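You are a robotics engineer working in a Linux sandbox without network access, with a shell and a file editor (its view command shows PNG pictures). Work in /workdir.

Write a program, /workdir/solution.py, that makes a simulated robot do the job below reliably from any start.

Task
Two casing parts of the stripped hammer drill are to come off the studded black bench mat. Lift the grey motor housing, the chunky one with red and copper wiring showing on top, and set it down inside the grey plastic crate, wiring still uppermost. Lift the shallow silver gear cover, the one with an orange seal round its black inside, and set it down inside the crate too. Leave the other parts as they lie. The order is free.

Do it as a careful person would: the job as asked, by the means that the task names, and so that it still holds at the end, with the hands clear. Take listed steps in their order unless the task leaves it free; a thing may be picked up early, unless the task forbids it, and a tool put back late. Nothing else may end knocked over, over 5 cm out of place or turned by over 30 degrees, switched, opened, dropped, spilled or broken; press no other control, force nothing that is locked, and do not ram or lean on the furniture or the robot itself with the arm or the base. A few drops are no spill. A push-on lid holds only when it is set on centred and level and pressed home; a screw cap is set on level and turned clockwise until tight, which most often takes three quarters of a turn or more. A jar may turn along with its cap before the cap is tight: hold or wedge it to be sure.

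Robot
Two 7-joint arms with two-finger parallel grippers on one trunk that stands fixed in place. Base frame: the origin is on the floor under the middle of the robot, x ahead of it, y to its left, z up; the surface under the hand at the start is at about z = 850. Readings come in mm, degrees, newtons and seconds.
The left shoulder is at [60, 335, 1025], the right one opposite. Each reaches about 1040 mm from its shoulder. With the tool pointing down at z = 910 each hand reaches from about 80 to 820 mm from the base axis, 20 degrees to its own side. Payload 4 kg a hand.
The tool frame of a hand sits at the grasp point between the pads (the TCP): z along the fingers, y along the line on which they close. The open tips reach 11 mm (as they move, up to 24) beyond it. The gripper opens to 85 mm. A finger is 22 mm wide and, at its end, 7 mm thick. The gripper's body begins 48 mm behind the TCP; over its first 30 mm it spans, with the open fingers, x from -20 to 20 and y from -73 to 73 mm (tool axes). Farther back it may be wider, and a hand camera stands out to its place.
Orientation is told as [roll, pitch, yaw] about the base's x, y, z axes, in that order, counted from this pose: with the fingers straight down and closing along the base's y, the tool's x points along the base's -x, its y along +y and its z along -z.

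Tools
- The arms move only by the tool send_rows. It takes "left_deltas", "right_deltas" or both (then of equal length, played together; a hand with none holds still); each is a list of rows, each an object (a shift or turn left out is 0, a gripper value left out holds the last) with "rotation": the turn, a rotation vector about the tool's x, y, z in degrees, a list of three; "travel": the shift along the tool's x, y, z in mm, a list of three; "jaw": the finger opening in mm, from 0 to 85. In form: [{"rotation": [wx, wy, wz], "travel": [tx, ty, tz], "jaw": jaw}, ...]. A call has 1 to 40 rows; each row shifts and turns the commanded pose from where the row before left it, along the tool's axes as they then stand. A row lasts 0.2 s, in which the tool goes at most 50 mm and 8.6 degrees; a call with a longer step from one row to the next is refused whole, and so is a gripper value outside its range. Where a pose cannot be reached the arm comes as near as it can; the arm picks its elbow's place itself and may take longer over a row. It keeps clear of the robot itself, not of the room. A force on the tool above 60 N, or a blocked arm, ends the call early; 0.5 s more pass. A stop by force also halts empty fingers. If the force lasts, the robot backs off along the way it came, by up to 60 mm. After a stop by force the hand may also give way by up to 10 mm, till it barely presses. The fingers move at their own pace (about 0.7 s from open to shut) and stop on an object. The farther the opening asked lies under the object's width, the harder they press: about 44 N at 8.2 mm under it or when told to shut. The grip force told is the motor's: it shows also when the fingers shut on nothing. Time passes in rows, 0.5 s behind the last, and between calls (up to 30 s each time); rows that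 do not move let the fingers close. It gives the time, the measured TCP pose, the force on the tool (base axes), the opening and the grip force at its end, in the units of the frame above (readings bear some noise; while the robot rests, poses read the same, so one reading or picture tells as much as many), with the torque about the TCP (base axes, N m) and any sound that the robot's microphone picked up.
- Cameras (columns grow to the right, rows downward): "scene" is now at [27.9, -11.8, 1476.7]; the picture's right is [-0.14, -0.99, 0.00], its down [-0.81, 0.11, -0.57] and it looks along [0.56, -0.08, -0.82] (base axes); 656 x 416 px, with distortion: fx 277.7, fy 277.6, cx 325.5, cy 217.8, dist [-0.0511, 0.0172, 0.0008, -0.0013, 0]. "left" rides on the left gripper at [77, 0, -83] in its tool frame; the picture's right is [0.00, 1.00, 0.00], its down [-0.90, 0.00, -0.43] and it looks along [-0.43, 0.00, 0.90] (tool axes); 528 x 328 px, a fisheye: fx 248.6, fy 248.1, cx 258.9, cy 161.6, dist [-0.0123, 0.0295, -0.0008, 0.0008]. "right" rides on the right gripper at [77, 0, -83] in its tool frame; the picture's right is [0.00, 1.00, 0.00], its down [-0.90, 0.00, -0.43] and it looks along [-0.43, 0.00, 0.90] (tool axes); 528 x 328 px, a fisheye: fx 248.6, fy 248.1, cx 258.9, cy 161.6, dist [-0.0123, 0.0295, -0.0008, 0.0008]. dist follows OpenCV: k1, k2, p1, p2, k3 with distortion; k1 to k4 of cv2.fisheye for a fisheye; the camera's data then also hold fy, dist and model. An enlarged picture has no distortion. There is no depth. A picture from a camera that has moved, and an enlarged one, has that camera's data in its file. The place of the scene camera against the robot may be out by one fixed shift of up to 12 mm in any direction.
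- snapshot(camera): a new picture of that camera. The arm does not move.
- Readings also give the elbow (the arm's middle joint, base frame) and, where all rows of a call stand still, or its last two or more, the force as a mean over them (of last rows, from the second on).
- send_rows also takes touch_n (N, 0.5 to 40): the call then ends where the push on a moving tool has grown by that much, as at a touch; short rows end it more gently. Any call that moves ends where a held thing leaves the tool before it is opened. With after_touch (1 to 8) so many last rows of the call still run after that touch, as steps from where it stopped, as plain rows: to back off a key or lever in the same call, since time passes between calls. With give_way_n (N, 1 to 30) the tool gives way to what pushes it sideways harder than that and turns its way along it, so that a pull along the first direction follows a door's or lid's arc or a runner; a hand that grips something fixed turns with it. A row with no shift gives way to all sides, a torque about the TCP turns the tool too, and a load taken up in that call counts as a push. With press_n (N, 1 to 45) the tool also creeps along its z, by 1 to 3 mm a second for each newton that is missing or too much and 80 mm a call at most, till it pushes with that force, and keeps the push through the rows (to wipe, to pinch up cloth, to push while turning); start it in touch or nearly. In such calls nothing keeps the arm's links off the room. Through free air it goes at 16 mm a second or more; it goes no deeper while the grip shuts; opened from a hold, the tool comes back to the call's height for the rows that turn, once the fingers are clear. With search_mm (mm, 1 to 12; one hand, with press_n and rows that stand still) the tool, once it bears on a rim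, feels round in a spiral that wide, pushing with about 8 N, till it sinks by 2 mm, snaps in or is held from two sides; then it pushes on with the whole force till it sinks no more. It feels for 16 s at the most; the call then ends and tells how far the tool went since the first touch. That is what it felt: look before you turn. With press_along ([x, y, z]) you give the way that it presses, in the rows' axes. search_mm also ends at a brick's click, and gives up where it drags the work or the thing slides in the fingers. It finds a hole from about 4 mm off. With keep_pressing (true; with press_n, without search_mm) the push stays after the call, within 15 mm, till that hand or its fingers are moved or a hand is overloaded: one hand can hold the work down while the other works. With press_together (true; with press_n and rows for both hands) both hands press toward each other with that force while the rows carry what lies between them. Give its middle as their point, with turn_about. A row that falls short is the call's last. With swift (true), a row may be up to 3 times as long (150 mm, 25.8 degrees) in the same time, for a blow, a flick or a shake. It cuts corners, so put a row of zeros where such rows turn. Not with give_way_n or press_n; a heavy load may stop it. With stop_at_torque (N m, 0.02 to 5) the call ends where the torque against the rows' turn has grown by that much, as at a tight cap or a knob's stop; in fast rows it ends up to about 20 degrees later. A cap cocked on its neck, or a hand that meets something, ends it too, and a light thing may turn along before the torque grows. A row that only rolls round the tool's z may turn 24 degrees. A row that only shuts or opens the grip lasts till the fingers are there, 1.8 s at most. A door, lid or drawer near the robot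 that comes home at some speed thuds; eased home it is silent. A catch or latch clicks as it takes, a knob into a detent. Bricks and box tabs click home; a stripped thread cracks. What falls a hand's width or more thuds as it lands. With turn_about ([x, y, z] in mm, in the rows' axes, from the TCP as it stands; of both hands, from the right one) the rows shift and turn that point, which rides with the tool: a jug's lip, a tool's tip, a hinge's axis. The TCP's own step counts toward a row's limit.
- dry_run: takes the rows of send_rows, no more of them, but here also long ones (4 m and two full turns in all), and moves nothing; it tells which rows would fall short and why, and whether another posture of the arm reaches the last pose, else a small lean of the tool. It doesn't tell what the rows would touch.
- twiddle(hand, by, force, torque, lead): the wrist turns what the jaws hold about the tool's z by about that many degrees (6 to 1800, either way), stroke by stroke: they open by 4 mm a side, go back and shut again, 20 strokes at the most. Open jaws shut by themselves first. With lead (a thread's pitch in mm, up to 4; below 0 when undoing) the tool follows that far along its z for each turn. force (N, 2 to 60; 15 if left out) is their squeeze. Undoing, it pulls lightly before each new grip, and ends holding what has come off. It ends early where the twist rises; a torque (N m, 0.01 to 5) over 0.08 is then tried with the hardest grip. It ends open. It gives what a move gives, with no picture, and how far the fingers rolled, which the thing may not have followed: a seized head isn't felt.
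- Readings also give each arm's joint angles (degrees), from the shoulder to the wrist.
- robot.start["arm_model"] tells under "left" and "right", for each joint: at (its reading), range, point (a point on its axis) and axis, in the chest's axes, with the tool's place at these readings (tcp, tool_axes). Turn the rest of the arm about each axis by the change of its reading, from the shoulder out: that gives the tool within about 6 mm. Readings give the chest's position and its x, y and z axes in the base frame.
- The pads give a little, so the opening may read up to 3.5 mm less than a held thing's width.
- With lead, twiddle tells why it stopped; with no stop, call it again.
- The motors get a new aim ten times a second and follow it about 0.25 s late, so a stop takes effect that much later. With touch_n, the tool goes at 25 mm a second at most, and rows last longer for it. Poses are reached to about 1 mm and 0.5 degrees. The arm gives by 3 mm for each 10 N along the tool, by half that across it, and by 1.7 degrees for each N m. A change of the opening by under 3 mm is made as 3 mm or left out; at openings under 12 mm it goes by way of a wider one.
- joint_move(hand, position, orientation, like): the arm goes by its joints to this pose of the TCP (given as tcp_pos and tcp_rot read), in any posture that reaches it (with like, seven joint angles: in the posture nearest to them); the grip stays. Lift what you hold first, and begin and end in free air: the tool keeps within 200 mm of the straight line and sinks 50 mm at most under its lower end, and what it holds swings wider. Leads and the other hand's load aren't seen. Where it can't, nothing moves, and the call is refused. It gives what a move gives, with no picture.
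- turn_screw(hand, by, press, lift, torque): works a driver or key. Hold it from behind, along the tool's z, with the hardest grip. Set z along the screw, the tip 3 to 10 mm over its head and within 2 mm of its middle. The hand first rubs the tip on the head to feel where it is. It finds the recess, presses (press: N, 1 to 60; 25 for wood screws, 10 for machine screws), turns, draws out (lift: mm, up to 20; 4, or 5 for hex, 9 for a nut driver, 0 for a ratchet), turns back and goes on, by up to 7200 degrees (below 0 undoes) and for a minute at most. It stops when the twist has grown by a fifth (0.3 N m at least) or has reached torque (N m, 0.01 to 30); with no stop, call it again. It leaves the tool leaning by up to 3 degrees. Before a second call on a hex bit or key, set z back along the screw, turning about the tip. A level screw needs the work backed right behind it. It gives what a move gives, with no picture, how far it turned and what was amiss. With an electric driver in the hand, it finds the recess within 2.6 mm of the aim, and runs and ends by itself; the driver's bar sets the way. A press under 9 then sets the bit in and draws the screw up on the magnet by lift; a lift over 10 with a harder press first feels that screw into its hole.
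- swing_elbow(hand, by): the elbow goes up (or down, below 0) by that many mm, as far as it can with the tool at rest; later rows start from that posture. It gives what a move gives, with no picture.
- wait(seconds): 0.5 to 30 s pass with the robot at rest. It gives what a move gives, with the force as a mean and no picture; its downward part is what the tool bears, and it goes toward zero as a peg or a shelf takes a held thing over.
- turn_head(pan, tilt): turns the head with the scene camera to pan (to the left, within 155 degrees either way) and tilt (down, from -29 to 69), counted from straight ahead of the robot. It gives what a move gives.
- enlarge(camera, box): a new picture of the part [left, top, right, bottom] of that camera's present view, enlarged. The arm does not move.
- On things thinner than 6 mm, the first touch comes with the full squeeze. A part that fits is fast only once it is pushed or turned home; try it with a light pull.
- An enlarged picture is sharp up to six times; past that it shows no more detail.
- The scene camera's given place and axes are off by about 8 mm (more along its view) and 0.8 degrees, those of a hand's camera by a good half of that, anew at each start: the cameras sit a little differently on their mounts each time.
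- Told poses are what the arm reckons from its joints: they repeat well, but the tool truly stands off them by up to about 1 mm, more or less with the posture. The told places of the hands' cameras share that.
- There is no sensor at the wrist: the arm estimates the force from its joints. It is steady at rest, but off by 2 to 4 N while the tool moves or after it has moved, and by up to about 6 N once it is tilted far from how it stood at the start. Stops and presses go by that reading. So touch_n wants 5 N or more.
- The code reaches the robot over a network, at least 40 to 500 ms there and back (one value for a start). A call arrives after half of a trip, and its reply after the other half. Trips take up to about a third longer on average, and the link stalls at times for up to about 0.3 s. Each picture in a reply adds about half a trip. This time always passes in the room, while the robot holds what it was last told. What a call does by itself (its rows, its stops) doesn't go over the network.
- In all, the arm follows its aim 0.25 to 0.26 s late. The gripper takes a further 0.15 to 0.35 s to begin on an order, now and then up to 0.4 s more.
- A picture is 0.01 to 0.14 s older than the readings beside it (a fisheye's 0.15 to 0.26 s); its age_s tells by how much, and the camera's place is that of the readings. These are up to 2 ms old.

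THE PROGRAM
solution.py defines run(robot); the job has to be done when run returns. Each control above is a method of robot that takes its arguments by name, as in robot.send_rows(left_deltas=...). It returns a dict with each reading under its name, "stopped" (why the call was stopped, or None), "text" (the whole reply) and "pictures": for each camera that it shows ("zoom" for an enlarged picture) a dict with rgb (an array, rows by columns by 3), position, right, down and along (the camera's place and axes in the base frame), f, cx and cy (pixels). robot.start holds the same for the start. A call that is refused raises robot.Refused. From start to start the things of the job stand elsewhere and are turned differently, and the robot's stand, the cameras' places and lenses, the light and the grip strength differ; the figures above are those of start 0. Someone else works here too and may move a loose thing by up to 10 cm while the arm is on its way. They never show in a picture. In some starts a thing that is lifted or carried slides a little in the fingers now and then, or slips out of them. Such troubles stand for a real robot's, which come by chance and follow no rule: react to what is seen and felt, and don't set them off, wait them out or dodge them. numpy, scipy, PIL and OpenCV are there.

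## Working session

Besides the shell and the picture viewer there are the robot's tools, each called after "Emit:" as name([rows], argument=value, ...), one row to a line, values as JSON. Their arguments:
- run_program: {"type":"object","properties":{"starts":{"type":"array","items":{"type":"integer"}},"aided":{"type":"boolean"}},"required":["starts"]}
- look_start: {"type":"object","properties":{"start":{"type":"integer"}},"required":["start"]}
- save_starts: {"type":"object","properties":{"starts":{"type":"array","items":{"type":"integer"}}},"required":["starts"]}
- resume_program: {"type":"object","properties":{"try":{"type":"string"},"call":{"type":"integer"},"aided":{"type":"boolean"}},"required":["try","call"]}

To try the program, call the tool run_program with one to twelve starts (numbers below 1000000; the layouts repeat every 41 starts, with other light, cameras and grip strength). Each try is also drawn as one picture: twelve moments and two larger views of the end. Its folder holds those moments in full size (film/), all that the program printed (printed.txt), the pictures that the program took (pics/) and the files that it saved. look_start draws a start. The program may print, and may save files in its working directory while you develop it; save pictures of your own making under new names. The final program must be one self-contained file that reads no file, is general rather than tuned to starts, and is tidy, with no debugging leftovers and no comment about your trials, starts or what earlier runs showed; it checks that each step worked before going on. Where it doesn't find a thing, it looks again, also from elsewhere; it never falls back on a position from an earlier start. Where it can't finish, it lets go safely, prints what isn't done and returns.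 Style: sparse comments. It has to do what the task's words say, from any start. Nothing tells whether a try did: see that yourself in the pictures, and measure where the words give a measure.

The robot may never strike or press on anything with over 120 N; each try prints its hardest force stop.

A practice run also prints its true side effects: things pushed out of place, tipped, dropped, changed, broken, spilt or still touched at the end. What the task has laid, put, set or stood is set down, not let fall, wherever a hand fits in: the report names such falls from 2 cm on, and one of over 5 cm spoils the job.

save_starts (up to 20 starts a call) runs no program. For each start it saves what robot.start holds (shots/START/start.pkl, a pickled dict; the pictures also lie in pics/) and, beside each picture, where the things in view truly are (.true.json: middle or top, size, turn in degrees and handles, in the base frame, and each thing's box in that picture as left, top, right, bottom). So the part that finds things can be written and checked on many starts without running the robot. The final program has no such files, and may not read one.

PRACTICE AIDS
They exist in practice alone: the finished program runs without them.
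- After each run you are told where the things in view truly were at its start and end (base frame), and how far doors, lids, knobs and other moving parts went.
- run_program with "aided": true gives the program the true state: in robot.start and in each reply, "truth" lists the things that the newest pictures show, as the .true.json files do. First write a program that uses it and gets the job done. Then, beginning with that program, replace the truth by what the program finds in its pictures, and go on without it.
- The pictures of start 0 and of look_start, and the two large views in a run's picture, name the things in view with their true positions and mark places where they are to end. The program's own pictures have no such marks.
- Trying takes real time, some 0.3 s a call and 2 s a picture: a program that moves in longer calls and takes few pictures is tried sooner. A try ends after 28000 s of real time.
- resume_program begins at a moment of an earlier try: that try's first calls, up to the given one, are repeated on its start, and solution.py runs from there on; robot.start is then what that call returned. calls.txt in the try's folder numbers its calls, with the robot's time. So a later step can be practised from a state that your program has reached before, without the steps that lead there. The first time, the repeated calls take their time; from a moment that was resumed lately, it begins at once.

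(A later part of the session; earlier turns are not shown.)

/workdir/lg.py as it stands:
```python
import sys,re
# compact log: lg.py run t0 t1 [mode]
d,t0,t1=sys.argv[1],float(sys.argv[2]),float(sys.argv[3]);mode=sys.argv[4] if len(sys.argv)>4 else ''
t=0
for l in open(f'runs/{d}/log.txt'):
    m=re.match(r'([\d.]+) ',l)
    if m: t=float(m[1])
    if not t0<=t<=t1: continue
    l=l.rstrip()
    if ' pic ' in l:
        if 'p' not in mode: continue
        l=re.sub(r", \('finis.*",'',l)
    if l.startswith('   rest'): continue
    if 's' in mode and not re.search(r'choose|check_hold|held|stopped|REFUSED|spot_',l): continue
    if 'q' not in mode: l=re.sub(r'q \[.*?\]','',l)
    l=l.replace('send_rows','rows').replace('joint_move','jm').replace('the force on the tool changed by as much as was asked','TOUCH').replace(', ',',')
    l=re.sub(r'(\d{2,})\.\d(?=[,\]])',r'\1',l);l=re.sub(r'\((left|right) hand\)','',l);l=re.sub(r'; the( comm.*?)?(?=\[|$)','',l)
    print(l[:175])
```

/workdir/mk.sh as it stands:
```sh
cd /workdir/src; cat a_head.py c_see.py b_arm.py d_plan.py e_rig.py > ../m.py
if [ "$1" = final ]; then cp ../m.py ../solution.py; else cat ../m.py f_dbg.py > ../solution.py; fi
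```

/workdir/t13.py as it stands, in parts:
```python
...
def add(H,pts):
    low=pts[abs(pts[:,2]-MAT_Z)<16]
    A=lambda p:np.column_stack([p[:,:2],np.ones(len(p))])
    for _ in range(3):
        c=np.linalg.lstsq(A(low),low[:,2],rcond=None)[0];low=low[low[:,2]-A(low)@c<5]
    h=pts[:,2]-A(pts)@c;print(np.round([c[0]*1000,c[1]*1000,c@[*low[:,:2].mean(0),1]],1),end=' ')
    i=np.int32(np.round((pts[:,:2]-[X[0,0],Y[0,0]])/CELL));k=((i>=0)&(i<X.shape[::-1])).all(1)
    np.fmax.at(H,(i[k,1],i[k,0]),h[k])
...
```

```bash
cd /workdir && sed -n 290,530p src/e_rig.py
```

```text
        rests = self.crate.then(rests_at(lattice(range(-120, 121, 10), range(-70, 71, 10), range(0, 360, 10)),
                                         CRATE_FLOOR))
        room = self.room_in_crate(hold.part, rests.then(hold.level.inverse()).carry(hold.load))
        other = self.other_outline(hold.part)
        return ways.best_spot(rests, room, 0 if other is None else -0.15 * abs(rests.pos - other[0])[:, 1])

    def spot_on_mat(self, ways, urge):
        """A bare place where the part can be taken anew; urge draws it toward the crate."""
        rests = rests_at(lattice(range(290, 900, 20), range(-500, 450, 20), range(0, 360, 15)), MAT_Z)
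        room = np.minimum(ways.relief.bare_radius(rests.pos), crate_gap(self.crate, rests.pos) - 25) - 90
        return ways.best_spot(rests, room, urge * np.linalg.norm(rests.pos - self.crate.pos, axis=1))

    def next_spot(self, ways):
        """The place in the crate, or one on the way there if a new grip from there will do better."""
        hold, spot = ways.hold, self.spot_in_crate(ways)
        if spot.margin < 22 or (hold.part is HOUSING and 180 - hold.home.tilt > 31):
            halfway = self.spot_on_mat(ways, 1.0)
            if halfway.risk < spot.risk and apart(halfway.rest, hold.home.then(hold.level), 100) > 150:
                return halfway._replace(risk=halfway.risk + 330)
        return spot

    def nearest_spot(self, ways):
        home = self.resting(drawn_back(ways.hold.home, ways.hold.pull).then(ways.hold.level))
        spot = self.spot_on_mat(ways, 0.1)
        return spot if spot.risk < 3 * ways.risk(home) else Spot(home, 0, 0)

    # ---- taking a part

    def choose_pick(self, part, pose):
        """The pick that is easiest to make and then to bring into the crate."""
        def worth(pick):
            grip = pick.grip._replace(skew=0)
            hold = Hold(part, pick, pose.then(grip_pose(grip, pick.tilt, grip.width, grip.floor)), pose)
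            spot = self.next_spot(self.ways(pick.arm, hold, hold.home))
            return pick.score + min(spot.margin, 25) - 0.2 * min(spot.risk, 2000) + 8 * (pick.arm is self.arm)

        picks = [plan_pick(arm, part, pose, self.crate, self.relief(part), self.misses)
                 for arm in self.rig.arms.values()]
        picks = [pick for pick in picks if pick]
        if not picks:
            raise Hopeless(f"the {part.name} is out of reach")
        return max(picks, key=worth) if len(picks) > 1 else picks[0]

    def approach(self, part):
        """Bring the open fingers right over the grip, following the part if it is moved meanwhile."""
        rig = self.rig
        for _ in range(5):
            pose = self.last_seen[part.name]
            pick = self.choose_pick(part, pose)
            grip, hand = pick.grip, pick.arm.name
            over = grip_pose(grip, pick.tilt, grip.opening, grip.floor + 28)
            self.use(hand)
            self.travel(backed_off(pose.then(over), 85), pick.swivel)
            rig.jaws(hand, grip.opening)
            if hand not in rig.camera_offsets:
                self.calibrate(part)
            for close in (False, True, True):
                if self.see(part) is None:
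                    break
                before, pose = pose, self.last_seen[part.name]
                if hand not in rig.camera_offsets or apart(before, pose, 70) > (8 if close else 25):
                    break
                if close and apart(pose.then(over), self.tool, 30) < 2.5:
                    return pick, pose
                rig.line(hand, pose.then(over), step=12)
            self.withdraw()
            self.find(part)
        raise Trouble(f"the hand could not be brought over the {part.name}")

    def grasp(self, part, pick, pose):
        """Feel down to the depth of the grip and shut the fingers there."""
        rig, hand, grip = self.rig, self.hand, pick.grip

        def at(opening, height):
            return pose.then(grip_pose(grip, pick.tilt, opening, height))

        self.misses.append(at(grip.width, grip.floor))
        rig.line(hand, at(grip.opening, grip.floor + 22))
        for _ in range(2):
            rig.try_line(hand, at(grip.opening, grip.floor - 14), step=2, touch_n=6)
            depth = pose.inverse().then(self.tool).carry(finger_corner(grip.opening)[None])[0, 2]
            if depth < grip.floor + 3.5:
                break
        if abs(depth - grip.floor) > 4.5:
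            raise Trouble(f"the fingers did not seat on the {part.name}")
        rig.line(hand, at(grip.width, depth + (1.5 if grip.skew else -3)))
        rig.jaws(hand, 0)

    def take(self, part):
        """Grip the part, after turning it on the spot if need be."""
        rig = self.rig
        for _ in range(5):
            pick, pose = self.approach(part)
            grip = pick.grip
            self.grasp(part, pick, pose)
            if not grip.skew:
                break
            self.note(part, pose.then(turn_about((*grip.middle, 0), grip.skew * UP)))
            rig.jaws(self.hand, grip.width + 12)
            self.withdraw()
            self.find(part)
        else:
            raise Trouble(f"the {part.name} would not turn")
        if abs(rig.opening(self.hand) - grip.width) > 3 or self.see(part) is None:
            raise Trouble(f"the fingers did not shut well on the {part.name}")
        self.hold = Hold(part, pick, self.tool, self.last_seen[part.name])

    def holds(self):
        return (self.hold is not None and self.rig.now[f"{self.hand}_grip_force"] > 8
                and self.rig.opening(self.hand) > 0.4 * self.hold.grip.width)

    def check_hold(self):
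        """See how the part hangs now; gives how far it has sunk in the fingers."""
        hold, view = self.hold, self.rig.view(self.hand)
        if not self.holds():
            raise Trouble(f"the {hold.part.name} slipped out of the fingers")
        match, pose = refine(hold.part.model, view, view.tool.then(hold.hanging), HELD)
        hanging = view.tool.inverse().then(pose)
        if match > 0.6 * hold.part.model.least_match and apart(hanging, hold.level, 0) < 45:
            hold.hanging = hanging
        return (view.tool.then(hold.level).pos - view.tool.then(hold.hanging).pos)[2]

    # ---- carrying it and putting it down

    def carry(self, ways, spot, fussy):
        """Carry the part to above the spot, with looks at hold and crate on the way; tells if it got there."""
        rig, hold, route = self.rig, self.hold, ways.route(spot.rest)
        if apart(self.tool, hold.home, 0) < 5:
            rig.line(self.hand, drawn_back(hold.home.shifted(8 * UP), hold.pull - hold.part.swing),
                     within_reach(self.arm, drawn_back(hold.home.shifted(35 * UP), hold.pull), 2), step=12)
        outside = crate_gap(self.crate, route.carry(hold.part.hull)).min(-1) > 12
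        brink, last, done = max(np.argmin(np.append(outside, False)) - 1, 0), len(outside) - 1, 0
        for stop in sorted({0, *range(brink, 3, -9), last}):
            rig.line(self.hand, *ways.tools(route)[done:stop + 1], step=36)
            done, loose = stop + 1, self.check_hold() > hold.part.sag
            if self.in_crate(spot.rest) and stop >= brink and self.crate_has_moved():
                return False
            if loose and fussy and stop < last:
                raise Trouble(f"the {hold.part.name} has slid in the fingers")
        return True

    def set_down(self, rest):
        """Lower the part till the surface bears it, and let go."""
        rig, hand, hold = self.rig, self.hand, self.hold
        tool = rest.then(hold.level.inverse())
        drop = rest.pos[2] - tool.carry(hold.load)[:, 2].min()
        rig.line(hand, within_reach(self.arm, tool.shifted((drop + 30) * UP), 2))
        for _ in range(2):
            rig.try_line(hand, tool, tool.shifted(-20 * UP), step=4, touch_n=hold.part.weight + 5)
            if not self.holds():
                raise Trouble(f"the {hold.part.name} slipped out of the fingers")
            if self.tool.pos[2] < tool.pos[2] + 12:
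                break
            self.check_hold()
            if self.tool.carry(hold.load)[:, 2].min() < rest.pos[2] + 10:
                break
            rig.line(hand, self.tool.shifted(10 * UP))
        else:
            raise Trouble(f"something is in the way of the {hold.part.name}")
        self.release()

    def release(self):
        opening = max(self.rig.opening(self.hand) + 10, 22)
        if self.hold is not None:
            self.note(self.hold.part, self.tool.then(self.hold.level))
            opening, self.hold = self.hold.grip.opening, None
        self.rig.jaws(self.hand, min(opening, 85))
        self.withdraw()

    def deliver(self, fussy):
        part = self.hold.part
        here = self.last_seen[part.name]
        if self.in_crate(here) and self.room_in_crate(part, here.carry(part.hull)) > -4:
            return self.set_down(here)
        for _ in range(3):
            ways = self.ways(self.arm, self.hold, self.tool)
            spot = self.next_spot(ways)
            if spot is NO_SPOT:
                raise Trouble(f"this grip finds no room for the {part.name} in the crate")
            self.misses = []
            if self.carry(ways, spot, fussy):
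                return self.set_down(spot.rest)
        raise Trouble("the crate keeps moving")

    def let_go(self):
        """After trouble: set down what is still held, and get the hand clear."""
        try:
            if self.holds() and apart(self.tool, self.hold.home, 0) > 5:
                ways = self.ways(self.arm, self.hold, self.tool)
                spot = self.nearest_spot(ways)
                self.carry(ways, spot, False)
                return self.set_down(spot.rest)
        except Trouble as why:
            print(why)
            if self.holds():
                self.rig.try_line(self.hand, self.tool.shifted(-260 * UP), step=4, touch_n=self.hold.part.weight + 5)
        self.release()

    def move_to_crate(self, part):
        """Keep at it till the part has been set down in the crate; one that fell in is taken up again."""
        was_set_down = False
        for attempt in range(16):
            try:
                if (attempt or part.name not in self.last_seen) and self.in_crate(self.find(part)) and was_set_down:
                    return
                was_set_down = False
                self.take(part)
                self.deliver(fussy=attempt < 9)
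                was_set_down = True
            except Trouble as why:
                print(f"{part.name}: {why}")
                self.let_go()

    def not_in_crate(self):
        view, floor = self.view_crate(), self.crate.pos + CRATE_FLOOR * UP
        poses = [recognise(part.model, view, floor, 200, self.last_seen.get(part.name)) for part in PARTS]
        return [part for part, pose in zip(PARTS, poses) if pose is None or not self.in_crate(pose)]


def run(robot):
    job, undone = Job(robot), PARTS
    try:
        job.survey()
        for _ in range(2):
            for part in undone:
                try:
                    job.move_to_crate(part)
                except Hopeless as why:
                    print(why)
            undone = job.not_in_crate()
            if not undone:
                break
        job.use(None)
    except Trouble as why:
        print(why)
    for part in undone:
        print(f"Not done: the {part.name} was not seen standing in the crate.")
    if not undone:
        print("The gear cover and the motor housing stand in the crate.")
```

```bash
cd /workdir && cat runs/039_start106/printed.txt; python lg.py 039_start106 0 700 | cut -c1-190 | head -260
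```

```text
motor housing: the motor housing has slid in the fingers
stopped in row 1 (left hand): the held thing left the tool; the commanded pose is now the measured one
motor housing: stopped in row 4 (right hand): the held thing left the tool; the commanded pose is now the measured one
motor housing: stopped in row 5 (right hand): the held thing left the tool; the commanded pose is now the measured one
motor housing: stopped in row 1 (right hand): the held thing left the tool; the commanded pose is now the measured one
motor housing: stopped in row 1 (right hand): the held thing left the tool; the commanded pose is now the measured one
The gear cover and the motor housing stand in the crate.
1.1 rows left [476,557,1200] [0.1,0.1,-0.1] F [1.9,0.2,1.5] w 85.2 0.0 
9.0 jm left [285,753,1214] [-0.1,14,-118] F [0.9,-0.2,0.8] w 85.2 0.0 
9.7 rows right [361,-285,1200] [0.0,-0.1,-0.1] F [-1.1,-1.5,0.6] w 85.2 0.0 
18.1 jm right [285,-753,1215] [0.2,15,118] F [0.1,-0.8,-0.3] w 85.2 0.2 
   saw finis [0.7,0.1,0.53,0.16,0.69,0.1] ([531,-383,842],15.5) None
28.3 jm left [494,212,1224] [-0.2,14,165] F [0.8,-1.8,1.4] w 85.2 0.0 
29.8 jm left [452,140,1224] [-0.2,14,165] F [1.7,-0.7,0.9] w 85.2 0.0 
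30.5 rows left [452,141,1224] [0.4,14,165] F [-0.1,0.2,2.2] w 85.2 0.1 
31.8 rows left [481,189,1225] [-0.2,15,164] F [0.0,-2.4,2.0] w 85.2 0.1 
32.6 rows left [494,213,1224] [0.0,14,164] F [-0.9,0.1,-0.3] w 85.2 0.1 
36.6 jm left [257,47,1225] [0.1,22,140] F [1.1,-0.1,2.3] w 85.2 0.1 
37.4 rows left [257,48,1224] [0.1,22,140] F [1.5,-1.3,3.0] w 85.2 0.1 
38.6 rows left [305,85,1225] [0.2,21,140] F [-0.2,-1.2,1.7] w 85.2 0.0 
39.7 rows left [328,104,1225] [-0.3,22,139] F [-1.6,-1.7,0.2] w 85.2 0.0 
45.0 jm left [616,97,1119] [0.0,50,164] F [-2.0,-0.1,1.1] w 85.2 0.0 
45.7 rows left [616,97,1119] [0.0,50,164] F [-2.0,0.0,1.1] w 85.2 0.0 
46.8 rows left [644,144,1120] [0.0,50,164] F [-1.3,-0.5,1.7] w 85.2 0.0 
47.8 rows left [659,170,1119] [-0.2,50,165] F [-0.6,-0.7,-0.7] w 85.2 0.0 
   saw motor [0.52,0.28,0.25,0.24,0.1,0.28] ([869,184,846],-90.2) None
58.5 jm left [494,212,1225] [0.0,14,164] F [0.6,0.0,1.4] w 85.2 0.1 
62.6 jm left [284,754,1215] [0.2,14,-118] F [1.1,0.4,0.2] w 85.2 0.0 
66.8 jm right [494,-213,1225] [0.1,15,-165] F [-0.2,-2.6,-0.6] w 85.2 0.1 
68.2 jm right [452,-141,1224] [0.1,15,-165] F [0.2,-1.3,-0.1] w 85.2 0.1 
68.9 rows right [452,-141,1224] [0.1,15,-165] F [0.3,-1.3,-0.1] w 85.2 0.0 
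70.0 rows right [480,-189,1224] [-0.2,14,-164] F [0.0,-0.5,0.3] w 85.2 0.0 
70.8 rows right [494,-213,1224] [0.0,15,-164] F [1.9,-2.0,1.3] w 85.2 0.0 
74.8 jm right [256,-47,1225] [0.1,22,-139] F [0.0,-0.5,0.7] w 85.2 0.0 
75.5 rows right [258,-47,1224] [0.1,22,-140] F [-0.6,-0.4,1.1] w 85.2 0.1 
76.7 rows right [304,-87,1223] [0.0,21,-140] F [-0.7,-0.9,-0.9] w 85.2 0.1 
77.6 rows right [328,-103,1225] [0.0,22,-140] F [-1.4,-0.9,-1.5] w 85.2 0.0 
82.8 jm right [616,-97,1119] [0.2,49,-164] F [-1.3,-0.4,0.5] w 85.2 0.2 
83.5 rows right [617,-97,1120] [-0.5,50,-165] F [-0.7,-0.4,0.6] w 85.2 0.1 
84.6 rows right [645,-145,1120] [0.2,49,-165] F [0.7,-1.7,0.4] w 85.2 0.1 
85.6 rows right [658,-170,1119] [-0.2,50,-165] F [0.0,-0.5,0.4] w 85.2 0.0 
   saw gear  [0.62,0.33,0.62,0.33,0.26,0.34] ([949,-132,857],-97.0) None
96.2 jm right [551,-386,1220] [-0.1,20,173] F [0.8,-1.5,0.4] w 85.2 0.1 
   saw finis [0.87,0.87,0.74,0.75,0.74,0.76] ([513,-388,851],14.4) None
   survey None
   choose_pick ('right',56,'skew',35,'tilt',46,'sw',0.0,'pull',0,-42.6)
103.0 jm right [895,-95,977] [0.4,45,174] F [0.8,-3.0,-2.0] w 85.2 0.0 
104.5 rows right [895,-96,978] [0.3,45,174] F [0.8,-3.1,-1.9] w 27.6 0.1 
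106.3 rows right [895,-96,978] [36,30,-130] F [-0.2,-2.8,2.3] w 27.6 0.1 
   saw gear  [0.71] ([952,-130,853],-96.7) None
109.9 rows right [896,-96,977] [-35,30,118] F [-0.9,-1.1,-0.4] w 27.6 0.2 
   saw gear  [0.72] ([954,-133,855],-97.6) None
112.4 rows right [895,-96,978] [0.8,45,174] F [0.0,-0.1,-0.7] w 27.6 0.0 
   saw gear  [0.74] ([953,-132,852],-96.9) None
   calibrate {'right': [1.9,-0.2,4.4]}
   saw gear  [0.74] ([954,-134,849],-96.9) None
115.7 rows right [962,-104,919] [-0.5,45,173] F [0.1,-2.1,-0.8] w 27.6 0.0 
   saw gear  [0.79] ([954,-134,848],-96.7) None
116.9 rows right [961,-104,912] [0.4,46,174] F [-0.7,-1.9,-0.5] w 27.6 0.0 
120.5 rows right [962,-104,891] [-0.3,46,174] F [0.6,-3.4,1.9] w 27.6 0.2  stopped in row 15 : TOUCH
121.5 rows right [960,-104,892] [0.1,45,174] F [1.1,-2.9,0.1] w 27.6 0.1 
122.8 rows right [961,-104,895] [0.1,46,174] F [0.5,-2.7,2.0] w 5.6 24.7 
124.0 rows right [961,-104,891] [0.1,45,174] F [1.1,-3.3,0.2] w 18.0 0.1 
125.8 rows right [933,-114,975] [0.1,45,174] F [0.5,-0.5,-1.6] w 18.0 0.0 
   saw gear  [0.74] ([971,-136,849],-65.8) None
   choose_pick ('right',56,'skew',35,'tilt',46,'sw',0.0,'pull',0,-41.2)
129.0 jm right [920,-125,1016] [-0.4,45,-170] F [0.1,-0.6,-1.8] w 18.0 0.0 
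131.6 jm right [907,-133,977] [0.2,45,-155] F [-0.5,-2.5,0.2] w 18.0 0.0 
132.8 rows right [907,-132,978] [0.2,45,-154] F [0.2,-1.7,-0.3] w 26.8 0.1 
   saw gear  [0.73] ([971,-135,849],-66.1) None
135.7 rows right [962,-106,919] [-0.4,46,-155] F [-0.5,-1.6,-0.4] w 26.8 0.1 
   saw gear  [0.78] ([972,-136,847],-65.8) None
137.1 rows right [964,-107,913] [0.3,45,-154] F [-0.7,-0.6,0.1] w 26.8 0.0 
140.8 rows right [963,-108,890] [-0.2,46,-154] F [-1.3,-2.4,1.0] w 26.8 0.0  stopped in row 16 : TOUCH
141.6 rows right [962,-106,891] [0.0,45,-154] F [0.1,-2.7,-0.6] w 26.8 0.1 
142.9 rows right [963,-107,896] [0.1,45,-154] F [-0.2,-2.5,2.8] w 6.4 24.8 
144.1 rows right [962,-107,892] [0.1,45,-154] F [-1.1,-2.0,0.6] w 18.0 0.1 
145.8 rows right [945,-110,974] [0.1,45,-154] F [0.4,-1.2,-1.5] w 18.0 0.0 
   saw gear  [0.74] ([980,-132,852],-49.6) None
   choose_pick ('right',56,'skew',0,'tilt',52,'sw',0.0,'pull',0,-37.0)
148.9 jm right [920,-110,1014] [0.0,48,-164] F [0.5,-1.3,-0.1] w 18.0 0.1 
151.6 jm right [896,-109,970] [-0.3,51,-173] F [1.2,-2.9,-1.0] w 18.0 0.1 
152.6 rows right [896,-109,970] [-0.3,51,-173] F [1.3,-2.8,-1.1] w 22.0 0.0 
   saw gear  [0.68] ([980,-132,849],-49.7) None
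155.3 rows right [962,-102,918] [-0.1,52,-173] F [0.2,-1.8,-0.8] w 22.0 0.1 
   saw gear  [0.73] ([980,-132,848],-49.5) None
156.8 rows right [962,-102,911] [0.0,52,-173] F [-0.8,-2.1,-0.2] w 22.0 0.1 
160.9 rows right [963,-101,889] [0.7,52,-172] F [-0.1,-1.4,0.6] w 22.0 0.1  stopped in row 18 : TOUCH
161.7 rows right [962,-101,889] [-0.5,52,-173] F [0.3,-0.7,2.3] w 22.0 0.0 
162.8 rows right [962,-104,890] [0.5,51,-173] F [-0.7,-3.1,2.3] w 6.0 25.3 
   saw gear  [0.72] ([980,-132,848],-49.8) None
   spot_in_crate ([611,-405,862],-66,'m',17,'risk',317.5)
   spot_on_mat ([890,-160,850],-60,'m',34,'risk',21.1)
   next_spot ([611,-405,862],-66,'m',17,'risk',317.5)
166.8 rows right [962,-102,920] [-0.2,51,-173] F [-2.0,-2.1,-2.8] w 5.2 23.9 
168.8 rows right [962,-104,1029] [0.7,52,-173] F [0.0,-1.2,-2.5] w 5.2 24.4 
   held 0.63 [980,-129,983] tilt 8.9
   check_hold 5.0
174.3 rows right [778,-239,1080] [-0.1,51,157] F [0.0,-2.1,-2.7] w 5.2 24.5 
   held 0.71 [781,-270,1034] tilt 9.2
   check_hold 5.1
   crate_has_moved False
184.0 rows right [600,-371,1105] [1.1,51,171] F [0.3,-1.9,-3.3] w 5.2 24.3 
   held 0.66 [610,-400,1060] tilt 8.8
   check_hold 5.2
   crate_has_moved False
187.9 rows right [601,-373,948] [0.3,52,170] F [-1.1,-2.2,-2.7] w 5.2 24.2 
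191.4 rows right [601,-370,902] [1.0,52,171] F [0.8,-0.8,1.5] w 6.0 25.2  stopped in row 15 : TOUCH
192.6 rows right [600,-371,902] [0.2,52,171] F [0.4,-1.0,-0.5] w 22.0 0.1 
195.0 rows right [600,-370,1070] [0.2,52,171] F [-1.7,-1.2,-1.4] w 22.0 0.0 
   saw gear  [0.66] ([610,-402,864],-66.9) None
   choose_pick ('left',np.float64(76.3),'skew',0,'tilt',52,'sw',60,'pull',16,-32.4)
200.8 jm right [494,-213,1225] [0.2,15,-164] F [0.5,-1.4,0.0] w 22.0 0.0 
204.9 jm right [285,-754,1215] [-0.1,15,118] F [-0.1,-0.6,0.0] w 22.0 0.1 
209.1 jm left [494,213,1225] [-0.3,15,165] F [-0.4,-1.4,0.6] w 85.2 0.0 
214.6 jm left [804,206,1021] [-0.1,52,166] F [-1.6,-1.6,0.0] w 85.2 0.1 
216.0 rows left [804,206,1021] [-0.1,52,166] F [0.0,-1.4,-0.1] w 60.4 0.1 
217.8 rows left [805,206,1021] [42,33,-135] F [-0.7,-0.8,0.6] w 60.4 0.0 
   saw motor [0.56] ([868,181,847],-89.6) None
221.4 rows left [805,206,1021] [-42,33,107] F [-1.7,-1.4,2.2] w 60.4 0.0 
   saw motor [0.52,0.52,0.25,0.2,0.16,0.16,0.17,0.52] ([869,184,848],-90.2) None
229.6 rows left [805,207,1020] [-0.1,52,166] F [-0.5,-2.0,1.7] w 60.4 0.0 
   saw motor [0.58] ([868,184,846],-90.2) None
   calibrate {'right': [1.9,-0.2,4.4],'left': [0.9,-0.9,-2.6]}
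   saw motor [0.58] ([868,182,849],-90.2) None
232.9 rows left [869,188,968] [-0.2,52,166] F [-1.0,-0.4,1.0] w 60.4 0.0 
   saw motor [0.59] ([867,183,849],-90.0) None
234.1 rows left [869,190,963] [0.6,52,167] F [-0.6,-1.6,0.7] w 60.4 0.0 
237.8 rows left [868,190,940] [-0.9,52,165] F [-1.3,-2.2,2.8] w 60.4 0.4  stopped in row 16 : TOUCH
238.7 rows left [868,190,941] [-0.3,51,166] F [0.1,-2.0,4.4] w 60.4 1.2 
240.4 rows left [868,191,942] [-0.5,51,166] F [-2.0,1.6,5.7] w 52.4 25.7 
   saw motor [0.56] ([867,182,850],-90.0) None
   spot_in_crate (None,None,'m',0.0,'risk',inf)
   spot_on_mat ([450,-100,850],-120,'m',30,'risk',244.6)
   next_spot ([450,-100,850],-120,'m',30,'risk',574.6)
244.5 rows left [853,193,973] [0.7,51,166] F [1.0,1.2,-11] w 52.4 25.3 
246.4 rows left [852,194,1051] [-0.4,51,166] F [-0.5,-0.7,-12] w 52.4 24.7 
   held 0.61 [870,183,958] tilt 13.0
   check_hold 0.9
249.1 rows left [752,317,1022] [-0.6,52,165] F [-1.1,-0.6,-10] w 52.4 24.8 
   held 0.57 [768,306,929] tilt 12.2
   check_hold 0.8
253.1 rows left [529,367,1012] [-0.7,51,160] F [0.2,0.5,-10] w 52.4 24.9 
   held 0.59 [545,355,919] tilt 12.0
   check_hold 0.7
256.8 rows left [483,143,998] [-1.1,52,135] F [-1.0,-0.8,-10] w 50.4 25.6 
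   held 0.6 [489,125,897] tilt 10.0
   check_hold 9.2
   spot_on_mat ([490,-40,850],-120,'m',30,'risk',21.0)
   nearest_spot ([490,-40,850],-120,'m',30,'risk',21.0)
259.5 rows left [484,143,1004] [-0.4,51,136] F [2.3,-2.3,-10] w 49.2 20.5 
   held 0.61 [491,122,907] tilt 10.4
   check_hold 4.9
260.9 rows left [484,136,1004] [0.0,51,136] F [-0.5,0.4,0.1] w 0.0 19.9  stopped in row 1 : the held thing left the tool
262.2 rows left [484,135,1004] [0.0,51,136] F [-0.4,0.6,0.1] w 60.4 0.1 
263.6 rows left [484,135,1044] [0.0,51,136] F [-0.7,-2.1,0.1] w 60.4 0.1 
   saw motor [0.14,0.6,0.17,0.23,0.16,0.19,0.2,0.6] ([486,134,850],-99.8) None
   spot_in_crate (None,None,'m',0.0,'risk',inf)
   spot_on_mat ([450,-100,850],-135,'m',30,'risk',32.1)
   next_spot ([450,-100,850],-135,'m',30,'risk',362.1)
   spot_in_crate ([439,-377,862],-136,'m',30,'risk',341.4)
   next_spot ([439,-377,862],-136,'m',30,'risk',341.4)
   choose_pick ('left',84,'skew',0,'tilt',10,'sw',0.0,'pull',16,6.0)
279.7 jm left [494,212,1224] [-0.1,15,165] F [-0.3,1.1,0.8] w 60.4 0.1 
281.8 jm left [484,140,1053] [-0.2,10,164] F [0.5,-0.7,1.0] w 60.4 0.0 
282.6 rows left [484,140,1053] [-0.1,9.8,164] F [1.4,-0.5,1.2] w 60.4 0.2 
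   saw motor [0.61] ([487,134,850],-99.5) None
285.3 rows left [499,136,968] [0.3,10,164] F [1.5,-0.3,-1.1] w 60.4 0.1 
   saw motor [0.58] ([487,133,851],-99.1) None
286.7 rows left [499,135,963] [-0.2,10,164] F [-0.9,-0.2,1.2] w 60.4 0.0 
290.2 rows left [499,135,941] [-0.1,9.7,165] F [0.6,-1.5,0.8] w 60.4 0.1  stopped in row 15 : TOUCH
291.0 rows left [498,136,941] [-0.1,10,164] F [2.0,-1.6,3.4] w 60.8 0.4 
293.0 rows left [498,138,943] [-0.3,10,165] F [-0.7,1.3,7.4] w 52.8 25.2 
   saw motor [0.56] ([487,133,851],-99.3) None
   spot_in_crate (None,None,'m',0.0,'risk',inf)
   spot_on_mat ([450,-100,850],-135,'m',30,'risk',29.1)
   next_spot ([450,-100,850],-135,'m',30,'risk',359.1)
296.5 rows left [482,141,974] [-0.1,10,165] F [3.6,-1.1,-11] w 52.8 24.8 
297.3 rows left [484,142,999] [-0.1,9.9,165] F [1.9,-1.3,-10] w 52.8 25.0 
   held 0.51 [487,132,907] tilt 11.9
   check_hold -1.2
302.1 rows left [460,-102,997] [-0.5,10,129] F [0.2,-0.4,-8.6] w 52.8 25.1 
   held 0.5 [459,-112,904] tilt 12.3
   check_hold -1.0
303.9 rows left [462,-102,986] [-0.3,9.9,129] F [0.0,-0.7,-10] w 52.8 25.1 
306.9 rows left [466,-106,953] [0.3,10,129] F [0.6,0.2,-8.5] w 52.8 24.6  stopped in row 12 : TOUCH
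308.8 rows left [466,-105,953] [-0.1,10,129] F [1.5,-2.1,-0.5] w 60.4 0.1 
310.0 rows left [466,-105,993] [-0.1,11,129] F [1.7,-0.6,0.5] w 60.4 0.1 
   saw motor [0.6] ([461,-108,851],-132.6) None
   spot_in_crate (None,None,'m',0.0,'risk',inf)
   spot_on_mat ([450,-100,850],-135,'m',30,'risk',0.0)
   next_spot (None,None,'m',0.0,'risk',inf)
   spot_in_crate ([439,-377,862],-146,'m',31,'risk',311.7)
   next_spot ([439,-377,862],-146,'m',31,'risk',311.7)
   choose_pick ('right',84,'skew',0,'tilt',10,'sw',0.0,'pull',16,6.0)
315.4 jm left [494,214,1224] [0.3,15,165] F [0.7,-2.3,1.5] w 60.4 0.1 
319.5 jm left [284,753,1214] [0.0,15,-118] F [0.5,-1.2,0.9] w 60.4 0.0 
323.6 jm right [494,-213,1224] [0.1,15,-165] F [-1.8,-0.5,0.2] w 22.0 0.1 
328.7 jm right [463,-102,1053] [0.0,9.7,131] F [-1.2,-0.5,0.5] w 22.0 0.0 
330.1 rows right [463,-102,1053] [0.0,9.7,131] F [-1.2,-0.5,0.5] w 60.0 0.1 
   saw motor [0.62] ([464,-107,848],-133.4) None
332.8 rows right [475,-112,969] [0.2,10,130] F [-0.3,-1.3,-1.1] w 60.0 0.1 
   saw motor [0.6] ([463,-107,849],-133.0) None
334.1 rows right [474,-112,963] [-0.2,10,130] F [0.5,-0.3,-0.6] w 60.0 0.1 
337.4 rows right [474,-111,942] [-0.1,9.7,130] F [-0.1,-0.6,2.6] w 60.0 0.1  stopped in row 14 : TOUCH
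338.2 rows right [474,-111,942] [0.0,10,130] F [-0.3,-0.6,4.6] w 60.0 0.9 
339.9 rows right [474,-111,943] [-0.5,10,130] F [-3.3,-2.3,7.9] w 52.8 25.2 
   saw motor [0.6] ([463,-107,849],-132.9) None
   spot_in_crate ([439,-377,862],-146,'m',31,'risk',308.1)
   next_spot ([439,-377,862],-146,'m',31,'risk',308.1)
343.2 rows right [463,-99,975] [-0.1,10,130] F [-0.5,-0.5,-0.7] w 42.4 0.1  stopped in row 4 : the held thing left the tool
344.4 rows right [463,-99,976] [-0.1,10,130] F [-0.4,-0.5,-0.7] w 60.4 0.0 
345.6 rows right [463,-99,1016] [-0.2,10,130] F [1.2,-0.5,-0.3] w 60.4 0.1 
   saw motor [0.08,0.61,0.23,0.2,0.2,0.2,0.18,0.08] ([465,-111,849],-133.0) None
   spot_in_crate (None,None,'m',0.0,'risk',inf)
   spot_on_mat ([450,-100,850],-135,'m',30,'risk',0.0)
   next_spot (None,None,'m',0.0,'risk',inf)
   spot_in_crate ([439,-377,862],-136,'m',30,'risk',311.3)
   next_spot ([439,-377,862],-136,'m',30,'risk',311.3)
   choose_pick ('right',84,'skew',0,'tilt',10,'sw',0.0,'pull',16,6.0)
356.6 jm right [467,-104,1053] [0.0,9.9,131] F [-1.0,1.7,-2.2] w 60.4 0.1 
357.4 rows right [467,-104,1053] [0.0,9.9,131] F [-1.2,1.3,-1.7] w 60.4 0.0 
   saw motor [0.62] ([466,-111,848],-132.9) None
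359.9 rows right [477,-116,968] [0.1,9.9,131] F [-0.1,0.4,1.4] w 60.0 0.1 
   saw motor [0.59] ([465,-111,848],-132.6) None
361.2 rows right [477,-116,964] [-0.1,10,131] F [-0.6,0.1,0.4] w 60.0 0.1 
365.0 rows right [477,-114,941] [-0.6,9.9,131] F [-1.2,-0.2,1.0] w 60.4 0.1  stopped in row 16 : TOUCH
365.7 rows right [476,-115,942] [0.1,10,131] F [-0.2,0.8,3.9] w 60.8 1.7 
367.4 rows right [476,-115,943] [0.1,10,131] F [-0.4,-0.7,6.6] w 52.8 25.5 
   saw motor [0.6] ([465,-111,849],-132.5) None
   spot_in_crate ([439,-377,862],-136,'m',30,'risk',312.5)
   next_spot ([439,-377,862],-136,'m',30,'risk',312.5)
370.3 rows right [465,-103,974] [0.7,10,131] F [-0.7,-1.2,-10] w 52.8 25.3 
371.5 rows right [466,-103,1054] [0.0,10,131] F [1.3,0.2,-11] w 52.8 25.6 
   held 0.51 [465,-109,959] tilt 10.8
   check_hold 1.7
373.9 rows right [450,-143,1114] [0.0,10,98] F [-1.2,-0.8,-0.5] w 6.0 1.9  stopped in row 5 : the held thing left the tool
375.4 rows right [450,-143,1115] [0.0,10,98] F [-1.7,-0.9,-0.2] w 60.0 0.1 
   saw motor [0.65] ([453,-143,848],-159.2) None
   spot_in_crate (None,None,'m',0.0,'risk',inf)
   spot_on_mat ([450,-100,850],-135,'m',30,'risk',5.3)
   next_spot (None,None,'m',0.0,'risk',inf)
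   spot_in_crate ([439,-377,862],-136,'m',30,'risk',312.6)
   next_spot ([439,-377,862],-136,'m',30,'risk',312.6)
   choose_pick ('right',84,'skew',0,'tilt',14,'sw',0.0,'pull',16,5.2)
379.8 jm right [457,-132,1052] [0.0,14,104] F [0.4,0.2,0.1] w 60.0 0.1 
380.5 rows right [456,-131,1052] [-0.1,14,104] F [-0.2,0.6,-0.1] w 60.0 0.0 
   saw motor [0.64] ([453,-142,849],-159.1) None
383.3 rows right [461,-151,969] [-0.1,13,104] F [0.0,0.8,-1.2] w 60.0 0.0 
   saw motor [0.59] ([453,-142,849],-158.8) None
384.6 rows right [461,-150,963] [0.3,14,105] F [0.9,-0.1,-2.1] w 60.0 0.0 
388.1 rows right [462,-151,942] [-0.4,13,105] F [-0.8,-0.7,0.0] w 60.0 0.0  stopped in row 14 : TOUCH
388.8 rows right [461,-150,942] [-0.1,14,105] F [-0.1,-1.6,2.7] w 60.0 0.7 
390.8 rows right [461,-150,944] [-0.2,14,105] F [-0.1,-1.7,3.9] w 52.8 25.5 
   saw motor [0.6] ([452,-142,849],-159.0) None
   spot_in_crate ([439,-377,862],-146,'m',31,'risk',311.8)
   next_spot ([439,-377,862],-146,'m',31,'risk',311.8)
393.9 rows right [457,-134,975] [0.7,14,105] F [-0.7,-0.5,-1.5] w 47.2 1.9 
394.4 rows right [456,-135,980] [0.5,14,105] F [-0.6,0.4,-1.0] w 32.4 2.1  stopped in row 1 : the held thing left the tool
395.9 rows right [456,-135,980] [0.5,14,105] F [-0.5,-0.6,-0.8] w 60.4 0.2 
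397.1 rows right [456,-135,1020] [0.5,14,105] F [0.0,-0.6,-0.6] w 60.4 0.1 
   saw motor [0.6] ([451,-142,848],-160.0) None
   spot_in_crate (None,None,'m',0.0,'risk',inf)
   spot_on_mat ([450,-100,850],-135,'m',30,'risk',5.3)
   next_spot (None,None,'m',0.0,'risk',inf)
   spot_in_crate ([439,-377,862],-136,'m',30,'risk',312.0)
   next_spot ([439,-377,862],-136,'m',30,'risk',312.0)
```

```bash
cd /workdir && nproc && free -g && python -m pyflakes m.py 2>&1 | head; awk 'length>120 {print FILENAME": "FNR": "length}' m.py; wc -l m.py
```

```text
2
               total        used        free      shared  buff/cache   available
Mem:               3           0           3           0           0           3
Swap:              0           0           0
python3.13: No module named pyflakes
1295 m.py
```

```bash
cd /workdir && cat > unused.py <<'E'
import ast,re,sys
s=open('m.py').read();t=ast.parse(s)
names=set()
for n in ast.walk(t):
    if isinstance(n,(ast.FunctionDef,ast.ClassDef)): names.add(n.name)
    if isinstance(n,ast.Name) and isinstance(n.ctx,ast.Store): names.add(n.id)
    if isinstance(n,ast.Attribute) and isinstance(n.ctx,ast.Store): names.add(n.attr)
    if isinstance(n,ast.arg): names.add(n.arg)
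for n in sorted(names):
    c=len(re.findall(r'\b'+n+r'\b',s))
    if c<2 and not n.startswith('__'): print('once',n)
for f in ast.walk(t):
    if isinstance(f,ast.FunctionDef):
        st={n.id for n in ast.walk(f) if isinstance(n,ast.Name) and isinstance(n.ctx,ast.Store)}|{a.arg for a in f.args.args}
        ld={n.id for n in ast.walk(f) if isinstance(n,ast.Name) and isinstance(n.ctx,ast.Load)}
        u=st-ld-{'_','self','cls'}
        if u: print(f.name,u)
E
python unused.py; grep -n -B3 -A2 '^# -----' m.py | cat -A | cut -c1-60 | head -70
```

```text
22-    """A part cannot be found or cannot be reached."""$
23-$
24-$
25:# -------------------------------------------------------
26-$
27-def unit(v):$
--$
115-    return ((second @ COMPASS.T).min(-2) - (first @ COMP
116-$
117-$
118:# ------------------------------------------------------
119-$
120-MAT, DARK, GREY, LIGHT = (62, 60, 58), (36, 34, 34), (11
--$
202-    *discs((-14, 9), 87, (LIGHT, 16.5), (BRONZE, 13.3), 
203-$
204-$
205:# ------------------------------------------------------
206-$
207-class View:$
--$
411-    def bare_radius(self, points):$
412-        return self.CELL * ndimage.distance_transform_ed
413-$
414:# ------------------------------------------------------
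415-$
416-SHOULDER_TORQUE = 33.6$
--$
520-$
521-$
522-$
523:# ------------------------------------------------------
524-$
525-Grip = namedtuple("Grip", "middle along skew lead width 
--$
565-    return Pose(corner - axes @ finger_corner(opening), 
566-$
567-$
568:# ------------------------------------------------------
569-$
570-CLUTTER_Z, RIM_Z = MAT_Z + CLUTTER_HEIGHT, MAT_Z + CRATE
--$
767-    return stops if shortfall > -14 else None$
768-$
769-$
770:# ------------------------------------------------------
771-$
772-class Rig:$
--$
841-        return Pose(self.arms[hand].shoulder + rot_z(azi
842-$
843-$
844:# ------------------------------------------------------
845-$
846-PARKED, READY, NEAR = (62, 480, 190, 15.0), (-15, 450, 2
```

```bash
cd /workdir && python - <<'E'
import re
for f in ['a_head','c_see','b_arm','d_plan','e_rig']:
    p=f'src/{f}.py';s=open(p).read().strip('\n')+'\n'
    if f!='a_head': s='\n\n'+s
    open(p,'w').write(s)
E
sh mk.sh final; grep -n -B3 '^# -----' m.py | cut -c1-40 | head -40; python -c "import ast;ast.parse(open('solution.py').read())"; grep -n "open(\|pickle\|np.save\|truth" solution.py; cp -r src src_v2; md5sum solution.py
```

```text
22-    """A part cannot be found or cann
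23-
24-
25:# -----------------------------------
--
115-    return ((second @ COMPASS.T).min
116-
117-
118:# ----------------------------------
--
202-    *discs((-14, 9), 87, (LIGHT, 16.
203-
204-
205:# ----------------------------------
--
412-        return self.CELL * ndimage.d
413-
414-
415:# ----------------------------------
--
520-        return swivels[best], np.tak
521-
522-
523:# ----------------------------------
--
565-    return Pose(corner - axes @ fing
566-
567-
568:# ----------------------------------
--
767-    return stops if shortfall > -14 
768-
769-
770:# ----------------------------------
--
841-        return Pose(self.arms[hand].
842-
843-
844:# ----------------------------------
a8637bc660a3f8f7621a73cbdcf63e40  solution.py
```

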